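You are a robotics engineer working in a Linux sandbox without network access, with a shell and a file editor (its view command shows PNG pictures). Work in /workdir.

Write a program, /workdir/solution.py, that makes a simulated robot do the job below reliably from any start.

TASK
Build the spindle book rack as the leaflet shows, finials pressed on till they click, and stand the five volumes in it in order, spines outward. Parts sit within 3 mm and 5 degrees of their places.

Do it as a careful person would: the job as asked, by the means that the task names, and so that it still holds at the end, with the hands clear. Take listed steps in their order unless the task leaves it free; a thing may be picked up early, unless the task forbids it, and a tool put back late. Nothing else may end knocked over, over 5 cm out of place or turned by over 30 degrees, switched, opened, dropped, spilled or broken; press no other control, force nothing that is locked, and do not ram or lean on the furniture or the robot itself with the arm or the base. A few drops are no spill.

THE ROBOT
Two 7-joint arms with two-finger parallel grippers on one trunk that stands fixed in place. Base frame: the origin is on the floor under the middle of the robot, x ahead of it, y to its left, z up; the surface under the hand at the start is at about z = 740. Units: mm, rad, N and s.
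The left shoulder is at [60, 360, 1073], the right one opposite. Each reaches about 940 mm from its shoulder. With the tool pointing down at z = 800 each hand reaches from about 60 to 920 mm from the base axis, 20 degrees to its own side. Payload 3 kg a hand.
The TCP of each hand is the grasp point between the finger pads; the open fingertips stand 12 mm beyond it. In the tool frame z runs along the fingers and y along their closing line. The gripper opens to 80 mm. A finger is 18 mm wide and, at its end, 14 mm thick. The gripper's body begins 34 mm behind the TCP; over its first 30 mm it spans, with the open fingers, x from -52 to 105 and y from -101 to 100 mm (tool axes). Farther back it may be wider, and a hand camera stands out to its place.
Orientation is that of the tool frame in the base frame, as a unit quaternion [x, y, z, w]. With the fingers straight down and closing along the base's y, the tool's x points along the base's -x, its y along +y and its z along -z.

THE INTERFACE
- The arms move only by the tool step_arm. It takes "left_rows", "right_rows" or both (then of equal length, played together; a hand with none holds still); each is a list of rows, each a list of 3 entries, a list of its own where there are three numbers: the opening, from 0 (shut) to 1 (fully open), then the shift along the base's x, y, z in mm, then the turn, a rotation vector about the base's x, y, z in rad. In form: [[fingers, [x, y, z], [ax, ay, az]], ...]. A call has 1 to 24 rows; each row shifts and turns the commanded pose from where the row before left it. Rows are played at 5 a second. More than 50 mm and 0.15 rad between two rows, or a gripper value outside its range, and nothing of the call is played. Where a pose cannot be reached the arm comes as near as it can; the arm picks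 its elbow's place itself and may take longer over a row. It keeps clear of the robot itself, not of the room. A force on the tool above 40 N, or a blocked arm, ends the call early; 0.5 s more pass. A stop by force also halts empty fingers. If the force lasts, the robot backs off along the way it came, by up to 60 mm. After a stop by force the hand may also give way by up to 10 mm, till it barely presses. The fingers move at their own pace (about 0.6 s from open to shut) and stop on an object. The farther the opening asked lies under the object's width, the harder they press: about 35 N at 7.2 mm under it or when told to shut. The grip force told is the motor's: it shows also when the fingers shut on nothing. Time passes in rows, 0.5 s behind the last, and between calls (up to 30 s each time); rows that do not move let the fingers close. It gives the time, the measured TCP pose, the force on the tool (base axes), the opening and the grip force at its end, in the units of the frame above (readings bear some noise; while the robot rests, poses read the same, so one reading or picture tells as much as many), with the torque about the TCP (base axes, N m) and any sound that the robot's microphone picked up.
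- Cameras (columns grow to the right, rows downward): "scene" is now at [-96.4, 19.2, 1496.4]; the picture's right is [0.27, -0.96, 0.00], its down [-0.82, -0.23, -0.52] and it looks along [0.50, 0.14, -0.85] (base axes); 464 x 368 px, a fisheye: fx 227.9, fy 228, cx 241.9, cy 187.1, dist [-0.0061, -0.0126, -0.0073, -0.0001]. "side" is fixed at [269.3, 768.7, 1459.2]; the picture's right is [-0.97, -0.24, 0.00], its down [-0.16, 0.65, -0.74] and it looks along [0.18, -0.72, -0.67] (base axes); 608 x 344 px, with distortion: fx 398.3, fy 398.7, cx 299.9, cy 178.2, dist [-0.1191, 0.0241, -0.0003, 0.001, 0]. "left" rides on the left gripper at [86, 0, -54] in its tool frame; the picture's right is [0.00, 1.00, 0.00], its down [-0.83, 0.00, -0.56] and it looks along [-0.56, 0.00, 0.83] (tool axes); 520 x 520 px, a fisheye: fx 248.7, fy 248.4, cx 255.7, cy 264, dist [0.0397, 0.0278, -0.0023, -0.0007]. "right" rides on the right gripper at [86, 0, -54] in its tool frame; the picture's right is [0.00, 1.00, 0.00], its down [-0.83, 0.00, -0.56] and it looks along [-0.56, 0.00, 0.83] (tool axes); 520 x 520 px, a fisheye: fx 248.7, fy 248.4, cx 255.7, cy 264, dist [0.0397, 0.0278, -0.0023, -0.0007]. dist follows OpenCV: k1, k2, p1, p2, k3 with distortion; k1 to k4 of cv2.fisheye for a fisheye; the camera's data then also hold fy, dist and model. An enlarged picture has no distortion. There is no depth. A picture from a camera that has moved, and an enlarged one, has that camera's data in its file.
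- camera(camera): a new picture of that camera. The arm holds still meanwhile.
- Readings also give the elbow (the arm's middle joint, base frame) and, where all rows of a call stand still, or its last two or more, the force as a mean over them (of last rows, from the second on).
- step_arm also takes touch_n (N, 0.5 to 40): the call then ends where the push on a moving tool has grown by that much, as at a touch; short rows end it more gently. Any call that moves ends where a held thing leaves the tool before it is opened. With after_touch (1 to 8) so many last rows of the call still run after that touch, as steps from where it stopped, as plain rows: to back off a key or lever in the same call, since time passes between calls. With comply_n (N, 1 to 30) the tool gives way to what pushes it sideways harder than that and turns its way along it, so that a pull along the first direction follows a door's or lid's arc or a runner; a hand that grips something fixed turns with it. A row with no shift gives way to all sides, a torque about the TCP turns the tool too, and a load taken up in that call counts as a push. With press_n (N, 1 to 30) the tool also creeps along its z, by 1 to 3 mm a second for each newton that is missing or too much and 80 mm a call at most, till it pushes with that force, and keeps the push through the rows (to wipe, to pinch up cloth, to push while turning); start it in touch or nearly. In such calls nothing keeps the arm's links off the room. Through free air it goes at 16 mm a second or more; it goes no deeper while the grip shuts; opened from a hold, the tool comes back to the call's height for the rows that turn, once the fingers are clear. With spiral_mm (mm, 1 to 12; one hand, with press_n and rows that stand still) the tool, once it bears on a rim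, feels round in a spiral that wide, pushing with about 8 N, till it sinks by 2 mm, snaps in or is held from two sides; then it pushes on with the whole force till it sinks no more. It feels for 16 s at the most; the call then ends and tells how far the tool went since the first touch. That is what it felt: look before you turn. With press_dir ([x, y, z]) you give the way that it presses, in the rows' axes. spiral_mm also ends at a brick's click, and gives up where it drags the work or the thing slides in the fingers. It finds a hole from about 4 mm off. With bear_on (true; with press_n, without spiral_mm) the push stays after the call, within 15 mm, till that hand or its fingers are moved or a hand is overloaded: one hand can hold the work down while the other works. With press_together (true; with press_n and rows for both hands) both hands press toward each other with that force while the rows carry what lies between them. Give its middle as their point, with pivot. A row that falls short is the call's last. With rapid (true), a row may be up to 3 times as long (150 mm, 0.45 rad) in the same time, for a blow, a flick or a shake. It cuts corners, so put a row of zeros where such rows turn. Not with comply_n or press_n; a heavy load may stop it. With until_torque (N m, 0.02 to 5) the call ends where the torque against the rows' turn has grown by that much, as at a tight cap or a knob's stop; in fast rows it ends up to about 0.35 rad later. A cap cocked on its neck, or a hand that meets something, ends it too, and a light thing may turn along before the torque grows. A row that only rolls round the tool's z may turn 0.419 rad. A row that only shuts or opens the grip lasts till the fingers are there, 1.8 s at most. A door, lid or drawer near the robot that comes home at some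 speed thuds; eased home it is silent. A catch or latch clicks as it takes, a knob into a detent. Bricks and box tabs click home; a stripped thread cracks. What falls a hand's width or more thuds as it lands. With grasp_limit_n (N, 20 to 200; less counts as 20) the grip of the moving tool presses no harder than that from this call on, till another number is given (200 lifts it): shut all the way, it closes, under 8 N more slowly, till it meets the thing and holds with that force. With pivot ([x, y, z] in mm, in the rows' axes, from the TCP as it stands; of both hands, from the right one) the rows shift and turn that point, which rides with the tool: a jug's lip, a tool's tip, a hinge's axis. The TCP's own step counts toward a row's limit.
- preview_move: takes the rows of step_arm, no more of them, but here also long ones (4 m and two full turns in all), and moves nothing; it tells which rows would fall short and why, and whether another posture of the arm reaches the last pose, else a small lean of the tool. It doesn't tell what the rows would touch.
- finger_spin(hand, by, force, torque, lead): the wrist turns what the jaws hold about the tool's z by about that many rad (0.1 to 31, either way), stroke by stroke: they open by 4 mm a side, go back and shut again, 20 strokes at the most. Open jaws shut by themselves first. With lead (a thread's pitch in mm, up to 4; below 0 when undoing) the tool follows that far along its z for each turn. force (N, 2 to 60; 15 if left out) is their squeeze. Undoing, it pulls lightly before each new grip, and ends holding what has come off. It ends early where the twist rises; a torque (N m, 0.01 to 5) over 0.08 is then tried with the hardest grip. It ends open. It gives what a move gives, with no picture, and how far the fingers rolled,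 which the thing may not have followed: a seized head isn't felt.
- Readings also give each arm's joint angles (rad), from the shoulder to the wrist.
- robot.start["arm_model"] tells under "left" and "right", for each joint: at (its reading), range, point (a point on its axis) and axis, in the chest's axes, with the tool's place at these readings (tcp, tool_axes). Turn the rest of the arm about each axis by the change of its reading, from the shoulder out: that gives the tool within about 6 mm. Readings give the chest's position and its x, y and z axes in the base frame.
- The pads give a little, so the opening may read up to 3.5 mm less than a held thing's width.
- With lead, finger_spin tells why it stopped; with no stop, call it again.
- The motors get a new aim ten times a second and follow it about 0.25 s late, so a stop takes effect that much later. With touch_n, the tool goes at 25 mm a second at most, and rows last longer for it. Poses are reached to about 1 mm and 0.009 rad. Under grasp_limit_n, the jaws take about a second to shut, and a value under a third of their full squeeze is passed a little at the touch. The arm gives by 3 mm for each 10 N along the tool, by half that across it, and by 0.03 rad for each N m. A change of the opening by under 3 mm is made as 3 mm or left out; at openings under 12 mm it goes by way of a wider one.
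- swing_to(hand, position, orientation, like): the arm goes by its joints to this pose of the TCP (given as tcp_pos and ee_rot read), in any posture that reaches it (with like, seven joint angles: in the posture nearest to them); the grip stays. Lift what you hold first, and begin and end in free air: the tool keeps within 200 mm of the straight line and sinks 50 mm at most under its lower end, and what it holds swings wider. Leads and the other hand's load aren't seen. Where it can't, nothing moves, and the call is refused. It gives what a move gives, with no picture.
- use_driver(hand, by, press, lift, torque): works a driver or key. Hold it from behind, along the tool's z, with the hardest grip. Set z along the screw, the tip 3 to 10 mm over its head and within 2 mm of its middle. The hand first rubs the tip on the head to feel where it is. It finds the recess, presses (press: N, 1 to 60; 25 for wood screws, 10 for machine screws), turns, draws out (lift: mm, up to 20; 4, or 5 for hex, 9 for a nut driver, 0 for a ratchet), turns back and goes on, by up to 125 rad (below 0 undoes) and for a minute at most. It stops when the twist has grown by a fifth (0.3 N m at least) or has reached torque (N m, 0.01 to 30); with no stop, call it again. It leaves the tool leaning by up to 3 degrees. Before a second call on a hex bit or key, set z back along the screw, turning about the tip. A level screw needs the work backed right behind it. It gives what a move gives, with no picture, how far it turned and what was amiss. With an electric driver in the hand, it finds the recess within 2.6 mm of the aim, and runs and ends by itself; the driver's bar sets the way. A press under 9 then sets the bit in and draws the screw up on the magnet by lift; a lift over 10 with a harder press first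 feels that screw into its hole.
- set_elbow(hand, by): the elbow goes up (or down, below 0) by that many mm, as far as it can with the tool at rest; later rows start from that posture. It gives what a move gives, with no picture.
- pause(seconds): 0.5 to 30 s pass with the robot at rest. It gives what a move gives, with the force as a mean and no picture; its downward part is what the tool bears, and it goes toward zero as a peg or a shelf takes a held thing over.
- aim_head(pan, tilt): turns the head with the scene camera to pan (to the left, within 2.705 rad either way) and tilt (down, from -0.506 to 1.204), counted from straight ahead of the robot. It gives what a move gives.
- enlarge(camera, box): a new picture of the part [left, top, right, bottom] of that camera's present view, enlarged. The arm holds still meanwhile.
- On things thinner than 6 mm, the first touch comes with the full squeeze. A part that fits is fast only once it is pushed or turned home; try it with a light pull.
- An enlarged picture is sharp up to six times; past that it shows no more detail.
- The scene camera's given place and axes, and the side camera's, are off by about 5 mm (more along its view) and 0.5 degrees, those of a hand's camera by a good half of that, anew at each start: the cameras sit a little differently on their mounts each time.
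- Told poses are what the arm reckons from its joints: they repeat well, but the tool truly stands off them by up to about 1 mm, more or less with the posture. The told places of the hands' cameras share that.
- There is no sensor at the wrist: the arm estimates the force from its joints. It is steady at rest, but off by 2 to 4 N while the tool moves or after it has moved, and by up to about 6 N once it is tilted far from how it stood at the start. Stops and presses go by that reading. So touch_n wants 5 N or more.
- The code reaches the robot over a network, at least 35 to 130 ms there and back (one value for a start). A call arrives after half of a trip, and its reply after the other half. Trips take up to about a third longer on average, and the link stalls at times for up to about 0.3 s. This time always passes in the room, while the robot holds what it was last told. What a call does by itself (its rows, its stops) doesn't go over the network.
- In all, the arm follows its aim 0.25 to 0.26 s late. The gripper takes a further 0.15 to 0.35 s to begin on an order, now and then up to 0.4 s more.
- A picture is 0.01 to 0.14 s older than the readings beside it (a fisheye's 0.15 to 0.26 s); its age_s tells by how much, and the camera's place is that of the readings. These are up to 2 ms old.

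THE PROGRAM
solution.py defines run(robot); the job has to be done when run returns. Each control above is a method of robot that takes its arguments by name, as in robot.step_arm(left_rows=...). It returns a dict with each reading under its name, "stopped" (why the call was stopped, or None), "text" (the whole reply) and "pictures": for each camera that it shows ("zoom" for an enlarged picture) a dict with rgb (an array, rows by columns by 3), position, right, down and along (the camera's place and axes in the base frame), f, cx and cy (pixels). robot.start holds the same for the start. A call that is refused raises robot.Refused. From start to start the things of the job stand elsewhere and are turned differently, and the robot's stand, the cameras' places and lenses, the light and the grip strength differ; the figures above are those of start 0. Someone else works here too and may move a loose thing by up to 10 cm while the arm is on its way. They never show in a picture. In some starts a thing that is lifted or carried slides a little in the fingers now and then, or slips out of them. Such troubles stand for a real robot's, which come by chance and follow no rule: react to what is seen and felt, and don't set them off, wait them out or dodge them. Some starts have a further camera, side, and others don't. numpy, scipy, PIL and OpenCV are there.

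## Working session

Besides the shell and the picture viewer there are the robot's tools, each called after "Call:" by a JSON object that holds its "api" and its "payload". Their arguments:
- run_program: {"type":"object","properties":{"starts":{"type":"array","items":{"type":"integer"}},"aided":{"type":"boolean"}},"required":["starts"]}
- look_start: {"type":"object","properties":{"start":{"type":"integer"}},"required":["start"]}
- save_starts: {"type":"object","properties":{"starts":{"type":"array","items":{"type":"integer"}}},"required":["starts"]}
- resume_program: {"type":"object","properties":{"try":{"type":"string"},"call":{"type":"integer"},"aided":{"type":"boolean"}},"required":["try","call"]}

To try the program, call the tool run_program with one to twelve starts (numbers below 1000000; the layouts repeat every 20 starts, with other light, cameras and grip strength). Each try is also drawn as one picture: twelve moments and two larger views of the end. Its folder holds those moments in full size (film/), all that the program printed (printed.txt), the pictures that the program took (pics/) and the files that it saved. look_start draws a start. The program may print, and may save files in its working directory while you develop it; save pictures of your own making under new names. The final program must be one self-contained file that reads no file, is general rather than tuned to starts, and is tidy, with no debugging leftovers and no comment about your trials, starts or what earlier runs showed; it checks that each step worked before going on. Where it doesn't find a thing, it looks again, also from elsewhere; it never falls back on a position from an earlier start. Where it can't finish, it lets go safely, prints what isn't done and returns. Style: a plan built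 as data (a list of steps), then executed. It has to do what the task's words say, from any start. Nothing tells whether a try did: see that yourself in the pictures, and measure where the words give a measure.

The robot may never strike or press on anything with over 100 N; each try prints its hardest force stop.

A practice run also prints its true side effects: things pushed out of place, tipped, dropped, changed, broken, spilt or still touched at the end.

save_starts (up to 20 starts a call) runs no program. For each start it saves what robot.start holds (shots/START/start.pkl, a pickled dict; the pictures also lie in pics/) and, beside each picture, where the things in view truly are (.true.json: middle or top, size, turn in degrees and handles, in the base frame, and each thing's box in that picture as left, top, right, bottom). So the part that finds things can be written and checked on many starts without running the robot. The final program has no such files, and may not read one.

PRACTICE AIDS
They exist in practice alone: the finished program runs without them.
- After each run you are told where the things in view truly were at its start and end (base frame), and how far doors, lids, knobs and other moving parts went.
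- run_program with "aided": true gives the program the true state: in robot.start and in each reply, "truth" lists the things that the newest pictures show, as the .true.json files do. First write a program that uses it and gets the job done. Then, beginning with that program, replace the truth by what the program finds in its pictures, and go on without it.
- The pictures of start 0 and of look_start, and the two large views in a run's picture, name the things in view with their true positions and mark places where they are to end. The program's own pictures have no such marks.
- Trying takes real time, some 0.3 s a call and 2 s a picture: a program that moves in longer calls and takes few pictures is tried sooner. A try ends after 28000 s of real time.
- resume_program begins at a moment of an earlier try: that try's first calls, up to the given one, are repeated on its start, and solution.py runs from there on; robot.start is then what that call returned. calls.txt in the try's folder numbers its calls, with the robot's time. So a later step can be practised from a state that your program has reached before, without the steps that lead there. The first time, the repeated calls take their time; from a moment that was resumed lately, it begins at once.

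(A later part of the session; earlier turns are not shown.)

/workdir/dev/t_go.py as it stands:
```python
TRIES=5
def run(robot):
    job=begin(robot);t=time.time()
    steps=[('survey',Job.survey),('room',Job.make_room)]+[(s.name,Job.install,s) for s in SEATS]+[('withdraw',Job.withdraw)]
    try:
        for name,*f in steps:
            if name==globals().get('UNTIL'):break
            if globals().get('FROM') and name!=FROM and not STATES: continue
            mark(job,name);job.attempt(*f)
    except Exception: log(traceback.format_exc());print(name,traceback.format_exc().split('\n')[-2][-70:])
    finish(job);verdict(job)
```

```bash
cd /workdir && cat dev/src/60_job.py | tail -n +261; cat dev/src/70_run.py; cat dev/dbg.py dev/t_main.py dev/t_go.py dev/resume.py
```

```text
    def put_within_reach(self, thing, later, seat):
        """Moves a thing such that, in the later world, it can be taken to this seat; gives whether that was done."""
        world = self.world
        if not can_take(world, self.hands, thing):
            way = way_to_slide(world, self.hands, thing)
            if way.cost < np.inf:
                self.slide(thing, way)
        take, leave = detour(world, later, self.hands, thing, seat)
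        if take.cost < np.inf:
            self.relocate(thing, take, leave)
        return take.cost < np.inf

    def clear(self, goal):
        """Moves the loose parts that the rack will run into on its way to goal, or hide there."""
        world = self.world
        for thing in 2 * world.lying():
            seat = first_seat(world, thing)
            later = world.before(seat, goal, thing)
            in_path = BASE.boxes.gaps(rack_path(world.rack, goal), thing.kind.shape.boxes.at(thing.pose)).min() < 10
            now, then = (take_costs(some, self.hands, thing, [thing.pose])[0] for some in (world, later))
            if in_path or then >= max(8, now + 2):
                self.put_within_reach(thing, later, seat)

    def make_room(self):
        """Sees to it that the hands will have room at every seat and every loose part."""
        self.empty_hands()
        for _ in range(4):
            goal = roomy_pose(self.world, self.hands)
            self.clear(goal)
            if distance(goal, self.world.rack) < 1:
                return
            self.draw_rack(goal)

    # ------------------------------------------------------------ fitting the parts

    def fetch(self, seat):
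        """Takes a part for this seat, and gives the hand that holds it."""
        world = self.world
        if cheapest(way for hand in self.hands for way in ways_to_seat(world, hand, seat)).cost == np.inf:
            self.make_room()
        things = world.loose(seat.part)
        things = [thing for thing in things if distance(thing.pose, world.rack @ seat.pose) < 30] or things
        if not things:
            raise Trouble(f"no {seat.part} is to be seen")
        way, thing = min(((direct_way(world, self.hands, thing, seat), thing) for thing in things),
                         key=lambda pair: pair[0].cost)
        if way.cost == np.inf:
            thing = next((thing for thing in things if self.put_within_reach(thing, world, seat)), thing)
            way = direct_way(world, self.hands, thing, seat)
        if way.cost == np.inf:
            raise Trouble(f"the {seat.part} cannot be got at")
        self.take(thing, way)
        return way.hand

    def bring(self, hand, seat):
        """Carries the load to above its seat, and gives the way to let it down."""
        world, thing = self.world, hand.load
        for _ in range(3):
            way = cheapest(ways_to_seat(world, hand, seat, thing, [Grip(inverse(hand.held))]))
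            if way.cost == np.inf:
                self.empty_hands()
                raise Trouble(f"there is no room for the hand at the {seat.name}")
            way.target = inverse(world.rack) @ way.target
            height = max(CLEAR_HEIGHTS[seat in VOLUME_SEATS] - hand.body().lowest(way.tool), thing.kind.mouth + 25)
            self.travel(hand, shift(z=height) @ way.tool)
            if self.watch_rack(hand):
                return way
        raise Trouble("the rack does not stay in its place")

    def over(self, hand, way, height):
        """The tool's pose that holds the load that far over its seat."""
        return shift(z=height) @ self.world.rack @ way.target @ inverse(hand.held)

    def look_at_mouth(self, hand, way):
        kind = hand.load.kind
        return hand.look(kind.shape.boxes.grown(14).at(self.world.rack @ way.target @ shift(z=kind.mouth)).corners())

    def measure_pin(self, views, seat):
        """Shifts the rack to where the views show the pin of this finial's seat; gives whether they do."""
        world = self.world
        found = fit(PIN, world.rack @ seat.pose, views, (2.5, 2.5, 1, 0, 0, 0))
        if found.support > GLIMPSED:
            world.move_rack(found.pose @ inverse(seat.pose))
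        return found.support > GLIMPSED

    def aim(self, hand, seat, way):
        """Brings the load squarely over the mouth of its seat."""
        world, mouth = self.world, hand.load.kind.mouth
        self.move(hand, self.over(hand, way, mouth + 16))
        views = []
        if seat in FINIAL_SEATS:
            for aside in (-25, 25):
                pose = self.over(hand, way, mouth + 16) @ shift(y=aside)
                if hand.body().gaps(pose, world.obstacles(hand.load))[0] > 6:
                    hand.line(pose)
                    views.append(self.look_at_mouth(hand, way))
            hand.line(self.over(hand, way, mouth + 16))
        for height in (8, 5, 5):
            views.append(self.look_at_mouth(hand, way))
            if not (self.measure_pin(views, seat) if seat in FINIAL_SEATS else self.measure_rack(views[-1:], seat.pose)):
                raise Trouble("the rack is not where it was")
            error = inverse(world.rack @ way.target) @ hand.load_pose()
            if height == 5 and length(error[:2, 3]) < 0.8 and angle(error, np.eye(4)) < 1.2:
                break
            hand.line(self.over(hand, way, mouth + height))

    def insert(self, hand, way):
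        """Lets the load down into its seat, and gives whether it went in."""
        mouth, target = hand.load.kind.mouth, self.over(hand, way, 0)
        hand.line(shift(z=mouth + 2) @ target)
        hand.line(shift(z=way.release) @ target, 4, touch_n=14)
        return hand.pose[2, 3] - target[2, 3] < max(mouth - 4, way.release + 2)

    def shelve(self, hand, way):
        """Lets a volume down into its bay, leaning it so that the finger gets past the volume to its left."""
        place = self.world.rack @ way.target
        hand.line(self.over(hand, way, hand.load.kind.mouth + 2))
        if hand.line(self.over(hand, way, 22), 4, touch_n=10):
            return False
        for lean in (1, 2):
            tool = place @ shift(-0.4 * lean) @ turn(Y, lean) @ inverse(hand.held)
            hand.line(shift(z=20) @ tool)
            hand.line(shift(z=0.5) @ tool, 4, touch_n=8)
            if hand.pose[2, 3] - tool[2, 3] < 5:
                break
        return True

    def push_on(self, hand, way):
        """Feels a finial onto its pin, along the camera's line of sight, and pushes it home; gives whether it went on."""
        mouth, target = hand.load.kind.mouth, self.over(hand, way, 0)
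        sight = unit(np.cross(target[:3, 1], Z))
        for off in (0, 1.3, -1.3, 2.6, -2.6, 3.9, -3.9):
            tool = shift(*off * sight) @ target
            hand.line(shift(z=mouth + 3) @ tool)
            hand.line(tool, 2, touch_n=7)
            if hand.pose[2, 3] - target[2, 3] < 3.2:
                hand.line(shift(z=-11) @ tool, 1.5, touch_n=28)
                return True
            hand.rise(target[2, 3] + mouth + 3 - hand.pose[2, 3])
        return False

    def inspect(self, hand, seat):
        """The pose of the part in this seat, counted from its place; None if it is not seen there."""
        world, thing = self.world, self.world.seated(seat)
        view = hand.look(thing.kind.shape.boxes.grown(25).at(thing.pose).corners())
        self.measure_rack([view], seat.pose)
        if seat in VOLUME_SEATS:
            found = fit(thing.kind.shape, thing.pose, [view], (1.5, 3, 1, 0.5, 1.5, 1), world.screens(thing))
        else:
            found = refit(thing.kind.shape, thing.pose, [view], (1.5, 3, 3, 3, 3, 1), [shift(z=z) for z in (0, 6, 12)],
                          world.screens(thing))
        return inverse(thing.pose) @ found.pose if found.support > GLIMPSED else None

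    def place(self, seat):
        """Puts a part into this seat, and gives whether it is seen to sit right."""
        hand = next((hand for hand in self.hands if hand.load), None) or self.fetch(seat)
        clicks = hand.clicks
        lower = self.push_on if seat in FINIAL_SEATS else self.shelve if seat in VOLUME_SEATS else self.insert
        for _ in range(3):
            way = self.bring(hand, seat)
            self.aim(hand, seat, way)
            if lower(hand, way):
                break
            hand.rise(20)
        else:
            self.empty_hands()
            raise Trouble(f"the {seat.name} does not go in")
        thing = self.let_go(hand)
        thing.seat, thing.pose = seat, self.world.rack @ seat.pose
        return seat.holds(self.inspect(hand, seat)) and (seat not in FINIAL_SEATS or hand.clicks > clicks)

    def press(self, seat):
        """Presses a part home with the shut fingers, and gives how it is then seen or felt to sit."""
        world, thing = self.world, self.world.seated(seat)
        way = way_to_press(world, self.hands, thing)
        if way.cost == np.inf:
            raise Trouble(f"there is no room to press on the {seat.name}")
        hand, tool = way.hand, inverse(world.rack) @ way.tool
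        hand.set_fingers(0)
        self.travel(hand, shift(z=LOOK_RISE) @ way.tool)
        self.watch_rack(hand)
        self.move(hand, shift(z=LOOK_RISE) @ world.rack @ tool)
        self.inspect(hand, seat)
        tool = world.rack @ tool
        hand.line(shift(z=20) @ tool)
        hand.line(shift(z=-14) @ tool, 2, touch_n=32 if seat in FINIAL_SEATS else 12)
        felt = shift(z=hand.pose[2, 3] - tool[2, 3])
        hand.line(shift(z=LOOK_RISE) @ tool)
        seen = self.inspect(hand, seat)
        return felt if seen is None and seat.holds(felt) else seen

    def install(self, seat):
        """Sees to it that this seat has its part, and that the part sits right."""
        world = self.world
        if not world.seated(seat) and self.place(seat):
            return
        thing, error = world.seated(seat), self.press(seat)
        if error is None:
            world.things.remove(thing)
            raise Trouble(f"the {seat.name} is not in its place")
        if not seat.holds(error):
            thing.seat, thing.pose = None, thing.pose @ error
            raise Trouble(f"the {seat.name} does not sit right")

    def withdraw(self):
        self.empty_hands()
        for hand in self.hands:
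            self.park(hand)

    def abandon(self):
        """Puts any load back, or else down on what lies under it, and takes the hands away."""
        with contextlib.suppress(Trouble, self.robot.Refused):
            self.attempt(Job.withdraw)
        for hand in self.hands:
            with contextlib.suppress(Trouble, self.robot.Refused):
                if hand.load:
                    hand.line(shift(z=TABLE - hand.body().lowest(hand.pose)) @ hand.pose, 5, touch_n=6)
                    self.let_go(hand)


# ---------------------------------------------------------------- the plan

PLAN = [
    ("find the parts", Job.survey),
    ("make room for the hands", Job.make_room),
    *[(f"fit {seat.name}", Job.install, seat) for seat in SEATS],
    ("take the hands away", Job.withdraw),
]


def run(robot):
    job = Job(robot)
    for done, (name, *step) in enumerate(PLAN):
        try:
            job.attempt(*step)
        except (Trouble, robot.Refused) as trouble:
            job.abandon()
            print(f"Could not {name}: {trouble}.")
            print("Not done:", ", ".join(name for name, *_ in PLAN[done:]))
            return
    print("The rack is built and the five volumes stand in it.")

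# ---- dev instrumentation
import pickle,time,traceback,sys
np.set_printoptions(precision=1,suppress=True,linewidth=170)
LOG=open('log.txt','w')
def log(*a): print(*a,file=LOG,flush=True)
def ps(P): return f'({P[0,3]:.1f},{P[1,3]:.1f},{P[2,3]:.1f}|{heading(P):.1f})'
def d6(A,B):
    E=inverse(A)@B;return f'd{where(E).round(1).tolist()} r{np.degrees(rotvec(E[:3,:3])).round(1).tolist()}'
NC=[0];TRUTH=[None]
class Spy:
    def __init__(s,r): s.r=r;s.start=r.start;s.Refused=r.Refused
    def __getattr__(s,k):
        f=getattr(s.r,k)
        def g(**kw):
            NC[0]+=1;r=f(**kw)
            if r.get('truth'):TRUTH[0]=r['truth']
            for p in (r.get('pictures') or {}).values(): p['call']=NC[0]
            opts={a:b for a,b in kw.items() if not a.endswith('rows') and a not in('box','camera')}
            if r.get('stopped') or 'heard' in r['text'] or 'press_n' in kw: log(f'   #{NC[0]}',k,opts,'STOP',r.get('stopped'),'SOUND',r.get('heard'),r['text'][r['text'].find('heard'):][:40] if 'heard' in r['text'] else '')
            return r
        return g

# ---- dev main
import base64,zlib
def dump_state(job):
    W=job.world
    return dict(call=NC[0],rack=W.rack,leaflet=W.leaflet,things=[(t.part,t.pose,SEATS.index(t.seat) if t.seat else None) for t in W.things],spots=W.spots,
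      holders=[(b.poses,b.halves) for b in (W.holders.boxes,W.holders.cores)],hedges=W.holders.edges,backdrop=(W.backdrop.poses,W.backdrop.halves),
      hands=[dict(mount=h.mount,opening=h.opening,held=h.held,load=W.things.index(h.load) if h.load else None) for h in job.hands],
      extra={k:v for k,v in W.__dict__.items() if k not in('rack','leaflet','things','spots','holders','backdrop')})
def slim(st):
    st={k:v for k,v in st.items() if k not in('text','truth')};st['pictures']={k:{**p,'rgb':np.zeros_like(p['rgb'])} for k,p in st['pictures'].items()};return st
def restore(job,s):
    W=job.world;W.rack=s['rack'];W.leaflet=s['leaflet'];W.spots=s['spots'];W.backdrop=Boxes(*s['backdrop']);W.__dict__.update(s['extra'])
    W.holders=Shape(Boxes(*s['holders'][0]),s['hedges'],cores=Boxes(*s['holders'][1]))
    W.things=[Thing(p,P,None if k is None else SEATS[k]) for p,P,k in s['things']]
    for h,d in zip(job.hands,s['hands']):
        h.mount,h.opening,h.held=d['mount'],d['opening'],d['held'];h.load=None if d['load'] is None else W.things[d['load']]
    NC[0]=s['call']
def short(a):
    if isinstance(a,(Hand,Seat)):return a.name
    if isinstance(a,Thing):return a.part+ps(a.pose)
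    if isinstance(a,Way):
        if a.hand is None:return 'NOWAY'
        _,yaw,lean=a.hand.kinematics.split(a.tool);return f'Way[{a.hand.name} c{a.cost:.1f} {where(a.tool).round().tolist()} yaw{yaw:.0f} lean{np.degrees(lean).round().tolist()[:2]} rel{a.release}]'
    if isinstance(a,np.ndarray) and a.shape==(4,4):return ps(a)
    if isinstance(a,Match):return f'M{ps(a.pose)} s{a.support:.2f}'
    if isinstance(a,(float,np.floating)):return f'{a:.2f}'
    if isinstance(a,(int,str,bool,np.bool_)) or a is None:return str(a)
    if isinstance(a,tuple):return '('+','.join(map(short,a))+')'
    return '.'
DEPTH=[0];VS=[];FITS=[];STATES=[]
def trace(owner,name,after=None):
    f=getattr(owner,name) if owner else globals()[name]
    def g(*a,**k):
        log(' '*DEPTH[0]+f'#{NC[0]} {name}',*[short(x) for x in a if short(x)!='.']);DEPTH[0]+=1;t=time.process_time()
        try: r=f(*a,**k)
        except Trouble as e: log(' '*DEPTH[0]+f'!! {e}');raise
        finally: DEPTH[0]-=1
        t=time.process_time()-t
< truncated lines 304-415 >
...n3WXeLSxtvrJ4TXbPd4QM+2j37PtsMX7Pp9p3mRuv+7IWy43fLvs+QyfPOvOfjudGxa1Vc881ds+/zoxMXX/TI74+JFh/75puX75x9ny2m33/lT9ZsiL5z1qVd93iq3ffn5vBJQXiEZM/P+f253fPqqM+3i2466Pk1GqIeQ49/4clvZ99n1VUv7jGopc+bH1TefeRh7f5+X+l9/vvkCTfOW70heurK0Vf0u6Td9c9K7/P6z2rHP/r1hujOcTudcMXz7a4PV3qfZ6Yd8bWNWvpc0/c7U/beJPs+D+w2/PbqrzVEZ/72s33/Vtbu/cVK7/PbXt+bvGi1hmhu5YvbHHV1u/dfK73PNY9tuO7qLX3K179/9bXeaPf+dKX3ueCivvcc0a8hGvPwde9ct232fZomL5n+i1UbopmfDrjq9Bfbfb6x0vvM3um5jT7r2xANH/9m5b0V7T7/Wel9Krs98KdRLX3W//2vt/vkzWVLnbLqc+jDN8+5aJWGaPHG894bVNvu88OV3mff8y7Z8s0+DdFdC4bfWv5ReeZ99ph00tPfb+lz1itrzb5obrvPn1d6n8P7DD/0nmuPidbebPq3r/79pLhPR+8rkz0769PR8+qozz6v/nXM7S/PjfYYUn7GSXdn32fQfVOG3dh/bjSx+LB+U+/Lvs96V35cdOWP5kQnzh2zYNQD2ffpdfzJO12Umx3deP7QT7d9OPs+i8s22Dr38NHRX2/dY+Yaj2bf569Df7HxiX2Ojro+uf3idx7Pvs9dm0Xfbth7VjTw3U0rnngy+z7X93509Rmz66P9V1/v+Zufzr5P6v3BphX+vC5xnmV3kL+S+4MZ9km9P5hhn9T7gxn2Sb0/mGGf1PuDGfZJvT+YYZ/U+4MZ9km9P5hhn9T7gxn2Sb0/mGGf1PuDGfZJvT+YYZ/U+4MZ9km9P5hhn9T7gxn2Sb0/2LTCn8932GdFP59PvT+YYZ/U+4MZ9km9P5hhn9T7gxn2Sb0/mGGf1PuDGfZJvT+YYZ/U+4MZ9km9P9i0wp/Xdfb9+cvdH8ywT+r9wQz7pN4fzLBP6v3BDPuk3h/MsE/q/cEM+6TeH8ywT+r9wQz7pN4fzLBP6v3BDPuk3h/MsE/q/cEM+6TeH8ywT+r9wQz7pN4fzLBP6v3BphX+fL6z67Evd38wwz6p9wcz7JN6fzDDPqn3BzPsk3p/MMM+qfcHM+yTen8wwz6p9wcz7HPZzG/1O/Jb9dGLF5110abP5PsMav8TkeHx1/707JOvX39x83eH/nPJDncte/xOvp9/7s/rUvuk/IRqpn1mZdfn4o+aRx29bX30VNRl+5fC55nLGa+N2no0fyPfq7P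zrujnCal9ljNemfRZznj9r/sMWu2JR19bsyG6/Pu/PO3NnTofr/z8KcrPn07Pu6LXP6l9Ov/6Wrl9Ov/6+p/12fHBhhte6t0QNZzz4WG73jmprU/nX19F+fnT4XVsoufn/v6c2qfzr6+V26fzr6//WZ81/vCTu3f8bF50+NZdHuq708S2Pv0XRvl/iaA5+S8WhFz4LxUs+7ovtLg5ff+O+5z0/h9+d9uSedEdv7h8q01uWPZP8WXVp9cWS27e89/zovUHjWwq2mJS5n3mHbbp9X94fl40+6Z3Xx932bL1oln1+e9pB1++z9Pzomd3Om9E7QbL/r2CrPrMuOv4ix7607xoj9uia045Z9l646z6LP7gtrPG3DMvumD3V/peteayf68gqz5Ttnz9lL/cPi/67+9OnvyHpmXr1bPq8/Lh6y089Ffzoh9HO/7xb72W/VOdWfUZ/5ORx/zzqnnRYcVvrD07WvbzDln1eebuuTMnXTIvOvlni4ac8En2fQ786BdVr581L/rdC2fUnvWbZT8vk1WfR7b6Z1n1yfOiNwaUXXbpzGU/T5RVn+Hj1xy/ZH7L3xeTdnvihh2X/bxVVn3uPmPwIbNmzYtGXrFajzvezr5PdG/t/p9Vz4vmvPrcDg9cv+zn9bLq03X23rdXnz0vev+yFw787zeW/Txj4l9kis+X3rPjPh09r476rHLjtec//Ma86NfPfmPyqM2y77Pmq+scvdWQxqh+7X3m/nSX7Pt8e4N5PzrxvMZot31n/eS9Ydn3Kb54/Ydn/LExmn/vVcd+87128zn8i1/xPEzv2el8bve8OurzypR///ntxxujA457cmzfnbPvU7nLb/9W+bfGaMAPum/ySX277z8rvc/bPU586ZWXG6P3um+35K3b2/19sdL7zHz0kDcmLG6M7vr9oXc//1m7v09Xep+PL9xsyd8+aoxy80448897Z9+ncfL7Hx/SfX5UEt1Set+Cdtc/K71P753v7vFEv/lRxad3T5lxervr1ZXep6l7rt9+68yPVpm9Yb9Dv7ns52Gz6rPmIxPW/uOG86OrPjrq2r0ubPd+Z6X3OfuC7df7webzo2EzH9t3s42X/TxsVn3Wr+gyYNGg+dFr7235Rr+r2r1fXul9fva9P225+x7zoxNrFpz8zjbLfh42qz4Du120wy0/mB9tsfjvWz9106TM+1z3cOXu2+83P/rj1F0e/t1upZn3GXT+7oOvPWR+NPn106dduqjd53Urvc+RL0/9y24t87m+pmmLwe9MiPt0dB2e3rPT67F2z6ujPhU3dP/w2Wcao/e7Dex24Z+y7zN+1rnrHrOgMao54w9Pv39t9n0OGbLtrhtt2xi9tfERv9z/xOz7pH7+fO0Kvx9MnCfuU9TR8+qoT+rnzxn2Sf38OcM+qZ8/Z9gn9fPnDPukfv6cYZ/Uz58z7JP6+XOGfVI/f86wT+rnzxn2Sf38OcM+qZ8/Z9gn9fPnDPukfv6cYZ/Uz58z7JP6+XOGfVI/f752hT/P7LDPV/L5c4Z9Uj9/zrBP6ufPGfZJ/fz52hV+P9jZfP5ynz9n2Cf18+cM+6R+/pxhn9TPnzPsk/r5c4Z9Uj9/zrBP6ufPGfZJ/fw5wz6pnz9n2Cf18+cM+6R+/pxhn9TPnzPsk/r5c4Z9Uj9/zrBP6ufPGfZJ/fz52hX+PLOz67Ev9/lzhn1SP3/OsE/q588Z9hm7+axh73RvjLb591YXfnLUhEUHLrVzR/9Fs8VFgxrf3DP383837xYd98D+x77dSc+O3j9+/j6tf9zhf+Ft5fe55uoWuez6fDL+5Af3qpwXfeOEPz4werW6Tscr36M59OrsvCv6/ivZp/WPlzNeK7tPZ+P1v+6zwa47Db/t7sboO+VnrHfRmM7HK98j7tXZeVf074tkn9Y/7vzra6X1+ZxfX/+zPnVdN7634rD50W5X37HnWd0nft6vr7hXZ+dd0e/PyT6tf9z519dK6/M5v77+Z31y3ef+ZKuD5kePbbJ77663l7X16L8wyv8XP5uT/8XPkAv/S58d389N37/jPjfdtPD3lx0wP7rn8i69jx5UkXmfJ0pPf2e90fOj2za7p9eSKydn3ue9dc7/7pmj5kfXXnlSr6oNKzPvs9Z9l41Zbd/50cWbj+71rzOnZt5nh/rrGxcMmx+dcfU6vSb2q8q8zwFb3HrjJz+cH/3hG282TturOvM+05+58/m6IfOjPZ58pPGaj7Pvc0bTA2u+udf86JazftX46q+PzLzPr77/570nFc2Ptjv4rMZNptdk3ufxN/9e8/c95kdXf7O+ccI20zPv887Fr/7soN3mRxs/9ePGi/+VfZ81R7/z2MM7z48uPGfPxmcvq828z6BuH3cb+r350TrjNmr81vi6zPuM+VXPHZo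HzY9O+1aPxoO+MyPzPqtsPrzvwK7zo4ff23eXQ2Ys65P4L4jH50vv2XGfjp5XR30Omnj/8fMuaYweee2/l21wZPZ9Lrtwn97PFDVGjz139RovTcm+zzt/uXfBjv+YFz3x5Li510zKvk/RmkN7nDJ3XvTkg31eP7I4+z4n73tP4yvrz4ue+v2vD97l0Oz7PHPcD7ru9buG6K+3Trrr04Oy7zPwzruOOe/QhujZ67+x/d2js+/z7/cXfvzKB8dEf7/srgtP2jf7PsdPOe6j83Y6JnruvOl9xwzNvs/Gzx37/si6udHzp3135rp7Z9/njrHz3+1y05zoxeMefeHve2TfZ9z98xb/6p3Z0cuzG/b/+c7Z91ny/YY3Jm0/O3q1ZtvfTRmUfZ/Tbpz72reqj45eK//75oO2zr7PVpvNeeXB62dF/z785LM+3Cz7Pveef/SLx7xRH705do/uzd/Nvs+E1Wf9c9BW9dHi4a9XLVg/+z6fHnvU31+afFT0bnTesyPWzb7PuR/NeOacq2ZGS3YaNmzNtbLvs+O0uqdGvDoj+mCrD29+arXs+0z44LVNtz5xRvTboYdXXnhdu/c7RaFXeIT0np2+v2j3vDrq890z/3LPHqfOiPZaeHTl+HfavR9c6X2eH3TXpH1zM6L77jmncuOds+9z6SM39Dr03BnRqF63VL58dLv37yu9z8RpF14+5aIZ0RM/eLzyqkXtPm9Z6X0G9Dvxh0dfOiP68YLFlZU9s+/z4lUzXj7xyhnRP+9abeq2w9t9PrbS+1w2dOJx5103IyrvseXUd05p9/nhSu9T8tJ+m15944zo2YWn/XXyFe0+713582f+Hvfc9usZ0au9Hvjr4u2mZd7npf6bT7r/9hnRkgU9n5nxm3b3C1Z6n5/f8Y1eT985I+rWM3rm48FTMu8z6dBul796z4zoa8fOeqbxoXb3m1Z6n03/8+YPPnxgRrRe95uf6XNweeZ9Xj77mZd6Pzoj2rzxrWdOeW5S5n2OunbMzjvtODO69oHDqk7aYlmfjj6HTO/Z6fVPu+fVUZ+/7Tx2t/lLZkZX/uOzMz/dMfs+e//hwO8/cstR0WXv/vT2I4uy73PFqIOj9Y+qjy7pPeSFF4dl32fVvx4yePKus6ILvvPyKoeMzb5PdemPfvjr/8yKztn2+O0eODz7Pk8s/vGwHrcfHeUGb3HwnhXZ99l19mH7jp4zOzrt4Afn/HJ69n0u6n3EfhftOSdqmjLtsgFzs+/T7YzxY17/bE50/DGrP3D28dn3KdtgwoG73Dk3OvaMG9/ue0b2fR68auIhCxqPiRquGLvu3Auz73POeTdu/a+NGqLZv31/z7evyL7PiPE7/OLUxoZo5p/OKS25Mfs+n2xy03Y7vdAQTX9ht6a/3J59n1+8vuONzw6eF1V98OyNw+/Nvs+EX968w/zL5kVTVj3m6d89mn2ftWfudPPmPRujsg036rL9s9n3uWePX+/0SGljNGGHP2x62cvZ9zmq2y63zrinMTp8aOnIb76dfZ8t77t11/U3mx/96Me9a0/8b/Z9UtcfnrPC6xOKuqRaXNTR8+qoT+r6wwz7pK4/zLBP6vrDDPukrj/MsE/q+sMM+6SuP8ywT+r6wwz7pK4/zLBP6vrDDPukrj/MsE/q+sMM+6SuP8ywT+r6wwz7pK4/zLBP6vrDc1b4/mmHfb6S9YcZ9kldf5hhn9T1hxn2SV1/mGGf1PWHGfZJXX+YYZ/U9YcZ9kldf5hhn9T1hxn2SV1/mGGf1PWHGfZJXX+YYZ/U9YcZ9kldf5hhn9T1hxn2SV1/mGGf1PWHGfZJXX+YYZ/U9YcZ9kldf5jl/Elbf3jOCq9P6LBPR8+roz6p6w8z7JO6/jDDPqnrDzPsk7r+MMM+qesPM+yTuv4wwz6p6w8z7JO6/jDL+ZO2/jDDPqnrDzPsk7r+MMM+qesPM+yTuv4wwz6p6w8z7JO6/vCcFb5/2tn1z+e+f5q6/jDDPqnrDzPsk7r+MMM+qesPM+yTuv4wwz6p6w8z7JO6/jDDPqnrDzPsk7r+MMM+qesPM+yTuv4wwz6p6w8z7JO6/jDDPqnrDzPsk7r+MMM+qesPM+yTuv4wwz6p6w8z7JO6/jDDPqnrDzPs02PL+lnVB8+PDik9pPddXfLrD3fs+N9j7L364bdtPXVxUe2lTVtfteGyx+/k/cjnXp+Q2ufQ/5/1OTa7Ps+f1HfE0dvPjx6qX9J1yVH5z5+XM175HnGvzs67op8/p/ZZznhl0mc54/W/7tN45XsH/XzhjOjDK/b79+6rdj5e+R7NoVdn513R9++pfTr/+lq5fTr/+vqf9bnn5UdvPvXxGdH1d/Z7dvQm+e/PnX99NYdenZ13hf8+TevT+dfXyu3T+dfX/6xPrjY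34cwbvt4Wm/pMKJ44paSmqjpX3ru874guC3Ll/RbmxuQGjug6otuIHiN6LMyV9z9h7y5du3Q59fguPdd5eE7RxkvWnzO48r6id7ZufvWHFW81f1x617wf735c1K2peNZ9n73V/MQToyec0nxQ0Y0fb3joy3vNaR7x0cgt+4/fIX7Cv79ll4o5FW8VjZow429TWx6nqPysrz/deFIHL8iyF+azk1ofv+jkth7xE635a+mCi9Y/LWrK9+vS1iOe0Gu/vfjPO930vXaP/1mrt4q2nvL2S/12P7vT8y994dJepO7HLX2JBm/Xutsl+QX3DRPzjzes7ddwo6g6f57qhdHSxzsu19SzvHhayfTcYbmBc3IDm/pOrKqpKZ1YW1E1LWVEWsaj7WQNwy+q2fmjlvKbzVtStet5Y5pnn73+/X1/PqF5Qe/3+lZs+HLzFbd/84WPh48p+k9um9tuadnvH8dcvuW8Dxqa+88u7v29bT5pfufuh9c679YJRRM369U48P2GouLbfnjujS37VZdv8e5+e675uV6Mpt5V1aXTKqaV5YZGu7VtaOpRXlpZ0mHzNZq6Tdold8LxbX/avfwbo0aNGr50FFr/b0SXlgdteW6PzH7/8GMveqJ5ux53bbH2lOLmou236LvtiDeLPvzP6EtOPX3HRd2LHtpwxy1f3vOYqZv/5j8tE66ky2MvX3/4hOYbVnv+pgELrih6/Rdr9tuxZf+9Bny6Z9khQ5vHdBu7xryLnijq0jDzlqYL7mz+XM+tR2VVcUluVF3LoJR/sLyRuPeQtf7+ScsrV/zRoy+cuc/o5n889MwpvWr2Kzrh+tpr+014o/kv5/9t7uP7jy765lkfV7a0LXp9+Merlt0/vjn60zqPbfrSS821Fxz71t+P2K958+9cPvW4B8YX/fK7F/106X7b/WLHJ7facb1Fn2tafhqPQPlnHZSd3Kvla7il77WvvrDT6N+81vyLhetscsUzs4rOqt7p2BHn/LN513tvqW84/pvRZg/2rPx0enXzL25r+NF5n75V9IObNumzZ91Piib0GVh32fefLup18zG/m3vOP4saVll1yc3XnV704itj93rr1teaj7x51JPr3bPsy3x5fSf3bekyqq60qWfpUbU1xbk5uaZe1ZXFE0un55a+3pu2fDEs7yV/eq/rDhj2xznNP//p8ccv/Y4THrx5dMMePa6cHV3e9udFYb+wfeic7Tfe9bG6di9p+E7QGvbv6Ftz4iX/Av32/umiUdN+1nG//teXHLTnYzWZ9btncZfipy7ouN/i32271sLLqjLrNyzaa/reZ3fc72cbnlV/+mUVX0m/0vLBnczCxD+cH7dYZd07tloysDH5H2iM/z46aY2ur5wW/sOkKWdv/WX8l38VO+o39/EB0XP7d9zvtf2+9sNT/1ydWb/3TjnpgAeO6rjf6evtPPw706dk1q9i+DuTbrmk436jzh3dZ93dS7+SfqVNvWZUVdZNLV16fVA+sXxK+fTyo8vnl9ZNr2vqOb22uKZ26TfMpt7Ta6uqq0tb/r5q6lVbMbX0iOm5oeGBmvpVlk6qPaJ2YvUR1VWt1xlDo4au57Y4b2hUesGDLR4aGp3aVre0adXWvUtLj6ipqm3dOTzO0KLF+d/EfxJ+U9q0ZutRE6um1RZPrD1iUlXNxNLCg1OO+VrrMUurVdUcWdf5/l9v27/leqO05oiy4uqWq46xvSYt1bTG/3dT29mXPf+2jZOrKqbV9i+eVlZZ2vYiFD3+SuVJg8+cN7T5t9995KXxe50wtOimWf8cev3aRw+Nui2av+a0s08eWnRs/k+K/v23bb998R0zhxY9VXND/7vOv7y0qW/bC1U5oWpm24s67qP8i1q3ff43Z/6p9TelTavVVJSVJ8Zg3uy2l35Rzb/yu5+21w5LlTb1a9t9RQdhrbbDVmwUvt520OcfhtXzB6SNw5oF2/IDUXTbua1PMGxtPxK/fH3BBreO/vfQ5tsOWX3CyMfeGVp0+cItu/Ub9puWkQhjUxtG4q2WcZhx301Di24fuOT3px66ecuUzb9cy4bix/e09hm6aMbX2n4TnflI629aZt3E8tLptf1bhqGi9SJ76f7N97c1HNoQnm502l35p9u3bf/io9rKtvbteAyWP1al6a9t2K+0pV15aXFJ/+riaVv1r62obBv75kdGL319xgwteq3lee96yOqlTX2qKybW1tW0XS61fCOYWDqttPW3feLn1f47W/cFrd/X1j1v6XPd9cBFrb+eu+Oi1hfmgrNb34809Wx9LZdz9IPH7NM8Z/1Hmi/Y4Wc37fzhm/F3xbaL5pKqmcs79ZCKqsUL7n+5eWjNR1//16/vLerz/fMPvPial5rbTl1cWdXyXqLjo+c23TZllY9eLJr6yn+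vevuxu5vPurHfkdee9Erb0V0ntczDyravqaZuE49qSdP2CKm+JZVNbP3qankHsjRVtg11S+OK6WlPt0fbOfv3XrzOPvt/fFRz/8eqjuj98AnNF++x1RPnvTyneevB673+/E7fzjefWlVSWplr6j2pYnp5aX1py5u64rLWb8JF95683z92L/lRU/easgntTzOyuuvIR1qe4MLWt0Z12y97a9TUdXYu5c3R3l0e7d0FAAAAAAAAAAAAAAAAAAAAAAAAAAAAAAAAAAAAAAAAAAAAAAAAAAAAAAAAAAAAAAAAAAAAAAAAAAAAAAAAAAAAAAAAAAAAAAAAAAAAAAAAAAAAAAAAAAAAAAAAAAAAAAAAAAAAAAAAAAAAAAAAAAAAAAAAAAAAAAAAAAAAAAAAAAAAAAAAAAAAAAAAAAAAAAAAAAAAAAAAAAAAAAAAAAAAAAAAAAAAAAAAAAAAAAAAAAAAAAAAAAAAAAAAAAAAAAAAAAAAAAAAAAAAAAAAAAAAAAAAAAAAAAAAAAAAAAAAAAAAAAAAAAAAAAAAAAAAAAAAAAAAAAAAAAAAAAAAAAAAAAAAAAAAAAAAAAAAAAAAAAAAAAAAAAAAAAAAAAAAAAAAAAAAAAAAAAAAAAAAAAAAAAAAAAAAAAAAAAAAAAAAAAAAAAAAAAAAAAAAAAAAAAAAAAAAAAAAAAAAAAAAAAAAAAAAAAAAAAAAAAAAAAAAAAAAAAAAAAAAAAAAAAAAAAAAAAAAAAAAAAAAAAAAAAAAAAAAAAAAAAAAAAAAAAAAAAAAAAAAAAAAAAAAAAAAAAAAAAAAAAAAAAAAAAAAAAAAAAAAAAAAAAAAAAAAAAAAAAAAAAAAAAAAAAAAAAAAAAAAAAAAAAAAAAAAAAAAAAAAgGyd+UjXtt/kanMT6pp61lSUldfm5uQGNvWprppeUVtRNS1X3ru874guC3Ll/RbmxuQGjug6ontL6H/C4HUnLXXcnGiHpV6oWXTeuS2+dXq09MHCY3V89NaD13v9+Z22KGorsLgon5tbj+5RUjVzeadef5eyIRVVr+UP7tLw56P+ten2fZ4vajt1cWXVtLLlHB32DqfMP1rrqSef2/KSDI2q1ml9dk3dJh6Va0nvh1TfkqobWk/a1G3S0lTV78EWD7VUrpie9nx7tJ20/zqTR757ygGXFb1zw/5Tzpt5QdE++3+87vS/TGi+9ze3ntxr8Q/bnnfPqVUlpZW5pt6TKqaXl9aX5lqeTFnpEdNzQ4se+tpBPdY9o27yFS392p1lZJ9uLf8b0X1hbvL1LdtP2HvR+H4rfTYBAAAAAAAAAAAAAAAAAAAAAAAAAAAAAAAAAAAAAAAAAAAAAAAAAAAAAAAAAAAAAAAAAAAAAAAAAAAAAAAAAAAAAAAAAAAAAAAAAAAAAAAAAAAAAAAAAAAAAAAAAAAAAAAAAAAAAAAAAAAAAAAAAAAAAAAAAAAAAAAAAAAAAAAAAAAAAAAAAAAAAAAAAAAAAAAAAAAAAAAAAAAAAAAAAAAAAAAAAAAAAAAAAAAAAAAAAAAAAAAAAAAAAAAAAAAAAAAAAAAAAAAAAAAAAAAAAAAAAAAAAAAAAAAAAAAAAAAAAAAAAAAAAAAAAAAAAAAAAAAAAAAAAAAAAAAAAAAAAAAAAAAAAAAAAAAAAAAAAAAAAAAAAAAAAAAAAAAAAAAAAAAAAAAAAAAAAAAAAAAAAAAAAAAAAAAAAAAAAAAAAAAAAAAAAAAAAAAAAAAAAAAAAAAAAAAAAAAAAAAAAAAAAAAAAAAAAAAAAAAAAAAAAAAAAAAAAAAAAAAAAAAAAAAAAAAAAAAAAAAAAAAAAAAAAAAAAAAAAAAAAAAAAAAAAAAAAAAAAAAAAAAAAAAAAAAAAAAAAAAAAAAAAAAAAAAAAAAAAAAAAAAAAAAAAAAAAAAAAAAAAAAAAAAAAAAAAAAAAAAAAAAAAAAAAAAAAAAAAAAAAAAAAAAAAAAAAAAAAAAAAAAAAAAAAAAAAAAAAAAAAAAAAAAAAAAAAAAAAAAAAAAAAAAAAAAAAAAAAAAAAAAAAAAAAAAAAAAAAAAAAAAAAAAAAAAAAAAAAAAAAAAAAAAAAAAAAAAAAAAAAAAAAAAAAAAAAAAAAAAAAAAAAAAAAAAAAAAAAAAAAAAAAAAAAAAAAAAAAAAAAAAAAAAAAAAAAAAAAAAAAAAAAAAAAAAAAAAAAAAAAAAAAAAAAAAAAAAAAAAAAAAAAAAAAAAAAAAAAAAAAAAAAAAAAAAAAAAAAAAAAAAAAAAAAAAAAAAAAAAAAAAAAAAAAAAAAAAAAAAAAAAAAAAAAAAAAAAAAAAAAAAAAAAAAAAAAAAAAAAAAAAAAAD/9535p65tv8nV5ibUNfWoLJ1Um5uTG9jUp7pqekVtRdW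0XHnv8r4juizIlfdbmBuTGzii64juLaH/CYPXfejBFrfPiiYtdUtp26+3nhYtfaymnjUVZeW1yzl622mXdr2955iitvMvLioedOB2W1y1Q3Pr0T1KqmYu79S7/2O/k8+e9lr+oMHNv360y9+7rfJ8UdupiyurppUt5+iw908eOGaf5jkjm/OP1nrqyee2vCJDo6p1Wp9NU7eJR+Va0vsh1bek6obWyk3dJi1NVf2WvgwPtVSumJ72fHu0nbT/OpNHvnvKAZcVvXPD/lPOm3lB0T77f7zu9L9MaL73N7ee3GvxD9ued8+pVSWllbmm3pMqppeX1pfmWp5MWekR03NDix5ee9Y/h16/9uQrWvq1O8vIPt1a/jei+8Lc5Otbtp+w96Lx/bKZUQAAAAAAAAAAAAAAAAAAAAAAAAAAAAAAAAAAAAAAAAAAAAAAAAAAAAAAAAAAAAAAAAAAAAAAAAAAAAAAAAAAAAAAAAAAAAAAAAAAAAAAAAAAAAAAAAAAAAAAAAAAAAAAAAAAAAAAAAAAAAAAAAAAAAAAAAAAAAAAAAAAAAAAAAAAAAAAAAAAAAAAAAAAAAAAAAAAAAAAAAAAAAAAAAAAAAAAAAAAAAAAAAAAAAAAAAAAAAAAAAAAAAAAAAAAAAAAAAAAAAAAAAAAAAAAAAAAAAAAAAAAAAAAAAAAAAAAAAAAAAAAAAAAAAAAAAAAAAAAAAAAAAAAAAAAAAAAAAAAAAAAAAAAAAAAAAAAAAAAAAAAAAAAAAAAAAAAAAAAAAAAAAAAAAAAAAAAAAAAAAAAAAAAAAAAAAAAAAAAAAAAAAAAAAAAAAAAAAAAAAAAAAAAAAAAAAAAAAAAAAAAAAAAAAAAAAAAAAAAAAAAAAAAAAAAAAAAAAAAAAAAAAAAAAAAAAAAAAAAAAAAAAAAAAAAAAAAAAAAAAAAAAAAAAAAAAAAAAAAAAAAAAAAAAAAAAAAAAAAAAAAAAAAAAAAAAAAAAAAAAAAAAAAAAAAAAAAAAAAAAAAAAAAAAAAAAAAAAAAAAAAAAAAAAAAAAAAAAAAAAAAAAAAAAAAAAAAAAAAAAAAAAAAAAAAAAAAAAAAAAAAAAAAAAAAAAAAAAAAAAAAAAAAAAAAAAAAAAAAAAAAAAAAAAAAAAAAAAAAAAAAAAAAAAAAAAAAAAAAAAAAAAAAAAAAAAAAAAAAAAAAAAAAAAAAAAAAAAAAAAAAAAAAAAAAAAAAAAAAAAAAAAAAAAAAAAAAAAAAAAAAAAAAAAAAAAAAAAAAAAAAAAAAAAAAAAAAAAAAAAAAAAAAAAAAAAAAAAAAAAAAAAAAAAAAAAAAAAAAAAAAAAAAAAAAAAAAAAAAAAAAAAAAAAAAAAAAAAAAAAAAAAAAAAAAAAAAAAAAAAAAAAAAAAAAAAAAAAAAAAAAAAAAAAAAAAAAAAAAAAAAAAAAwP9pZz7Zte03udrchLqmHtMrSkpzc3IDm/pUV02vqK2ompYr713ed0SXBbnyfgtzY3IDR3Qd0b0l9D9h8Lo7LDV4UtT668ULFrX++s2zo6WP1dSzpqKsvHY5Rz8y5KnF7w1/o+gPSwYeeurvn24OlVqP7lFSNXN5p7699ox1exz0WPOv+h157UnPvNj851XKv1t51MvNbacurqyaVraco58+YsZ+G6zzWNFOD+0+6tHTXyyasPohu950X9vRk89teUWGRrWXtJZp6jbxqNzQqOaOSUu1pPqWNOmH+TRpaaq97MEWD7VUrpie9nx7tp104EYbvld50Jw7mr9//oEXX3PdOUXFgw7cbourdmj++Kq3Hxs5Yf+iguffc2pVSWllrqlXTXFJRXHLb3oWl5UeMT03tOjSDx5+ep2FW06+oqVmu5ONPKTryPHdRnRfmJt8fcv2E/bucsYqK3dCAQAAAAAAAAAAAAAAAAAAAAAAAAAAAAAAAAAAAAAAAAAAAAAAAAAAAAAAAAAAAAAAAAAAAAAA/L926i3EqioMAPB4zaLMLg82SBeL0qEku5pZ+9RQq5pBu1gQYjbqMT2Yo3MxNcWmyDCGKBkrI2PCLLOwzNAmxTMiGGUaXmKUoKRMUUcNKylS6czss2fGpPCxh+97OYv9r7X2v/69/gMAAAAAAAAAAAAAAAAAAAAAAAAAAAAAAAAAAAAAAAAAAAAAAAAAAAAAAAAAAAAAAAAAAAAAAAAAAAAAAAAAAAAAAAAAAAAAAAAAAAAAAAAAAAAAAAAAAAAAAAAAAAAAAAAAAAAAAAAAAAAAAAAAAAAAAAAAAAAAAAAAAAAAAAAAAAAAAAAAAAAAAAAAAAAAAAAAAAAAAAAAAAAAAAAAAAAAAAAAAAAAAAAAAAAAAAAAAAAAAAAAAAAAAAAAAAAAAAAAAAAAAAAAAAAAAAAAAAAAAAAAAAA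AAAAAAAAAAAAAAAAAAAAAAAAAAAAAAAAAAAAAAAAAAAAAAAAAAAAAAAAAAAAAAAAAAAAAAAAAAAAAAAAAAAAAAAAAAAAAAAAAAAAAAAAAAAAAAAAAAAAAAAAAAAAAAAAAAAAAAAAAAAAAAAAAAAAAAAAAAAAAAAAAAAAAAAAAAAAAAAAAAAAAAAAAAAAAAAAAAAAAAAAAAAAAAAAAAAAAAAAAAAAAAAAAAAAAAAAAAAAAAAAAAAAAAAAAAAAAAAAAAAAAAAAAAAAAAAAAAAAAAAAAAAAAAAAAAAAAAAAAAAAAAAAAAAAAAAAAAAAAAAAAAAAAAAAAAAAAAAAAAAAAAAAAAAAAAAAAAAAAAAAAAAAAAAAAAAAAAAAAAAAAAAAAAAAAAAAAAAAAAAAAAAAAAAAAAAAAAAAAAAAAAAAAAAAAAAAAAAAAAAAAAAAAAAAAAAAA/C/N39I9HtRV1Y2urq49s6ziyVFPlo9NT6ybVdcvs7tTQUHut7ZzWVXdyLp+Idq2bX3ZBalhIbu6aFn/yle3hOjTDXt2ri1tCqnO6+beXLJhSYjm7CrtNq/XoBA1//BH39XNH4RoR03z9qW9dqVru1WUTXoi3bJVy26N3fec/9zLd+4Mqfwg3fI0+9fi9OyVC54PUX6Q/ve50eebD507ZMXPIdWj5NnZb9d/8x9zsz9OKl46ffWy3NwTt/VZV7A3nnvOgHnD+s7qElIFC+etOtHjo3Quy8nlEyZVJVmmhsYVCqmpz8SDpHjp0wkPuWhBzhsh9dTl17cIqcpFrYM4/Oif+XD1gHEtQqoqHsThGfvy4Qnr86tHr/k6Z9NphZ/plA+nF+XDd8U55g7ZtWzahMrkjEnK7YPsLx0OEW177un7Lr9lXYgOzTj35VdXLzj5jFHD9vm9ixYMDNn6ufVXPTi8LGQPb73kyO6XXozDO0Y0Ft7044EQHXztiqqHXvo1RDVv7qo+erxv/F32lr4+qvvRuhBt/eaOI+c3VYbopy1Db91045J4dVPLRlO+z63+cMrZn8zfH7JFuc36FF8Try5+v+jah68rC9Hg+GmIkszTtd0rJ04Ym2495dxYurZL1ZjJdXF1OucrnlSnsTRfndozq8rLJ44qm5Zuq1BSjxAlL0zeHGfZlkYyLzu4Q5bti5Is2+qbrs6siLssc2/ngoLW2cuPdpo+c319yDbcXnNXz+Nfhejd1JiFj903KNdlVxx7p+jghSGqatg4/p61K0N0uPDx7Y8MOCtEa4a81ZxdPiKdKYn3+R+3WGZ4e4ptDdT43/31L+Ehe+Kv2Dg1ueOVSzqER9Qnq3sm/dW/tSni8Kz8no2Vc5LL8OXph2tm5sMVB/Lvvn9nHE5nRraf8NTuijp2V3Z5y63vfSz3KQ88f/FnDzSffMJsQ+vVmRmyM4uvXjxj2sTcvKbvfnvhWEMcXnPwlfEVH1+We7px3uD+X8wI2Skduivaf3dlTdN3v4doVcmG9w4v/CT3kXoMvHLftG/zq28674au+0tyqzefMap866UhW9jx3hYl17XwlHubGRefMOmszPj89T21LI2p0vhfKZNpr0pbR7X/55zU2IX/6OfTz6w6Z8DfSW44pQ=='
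FROM='volume 1'
```

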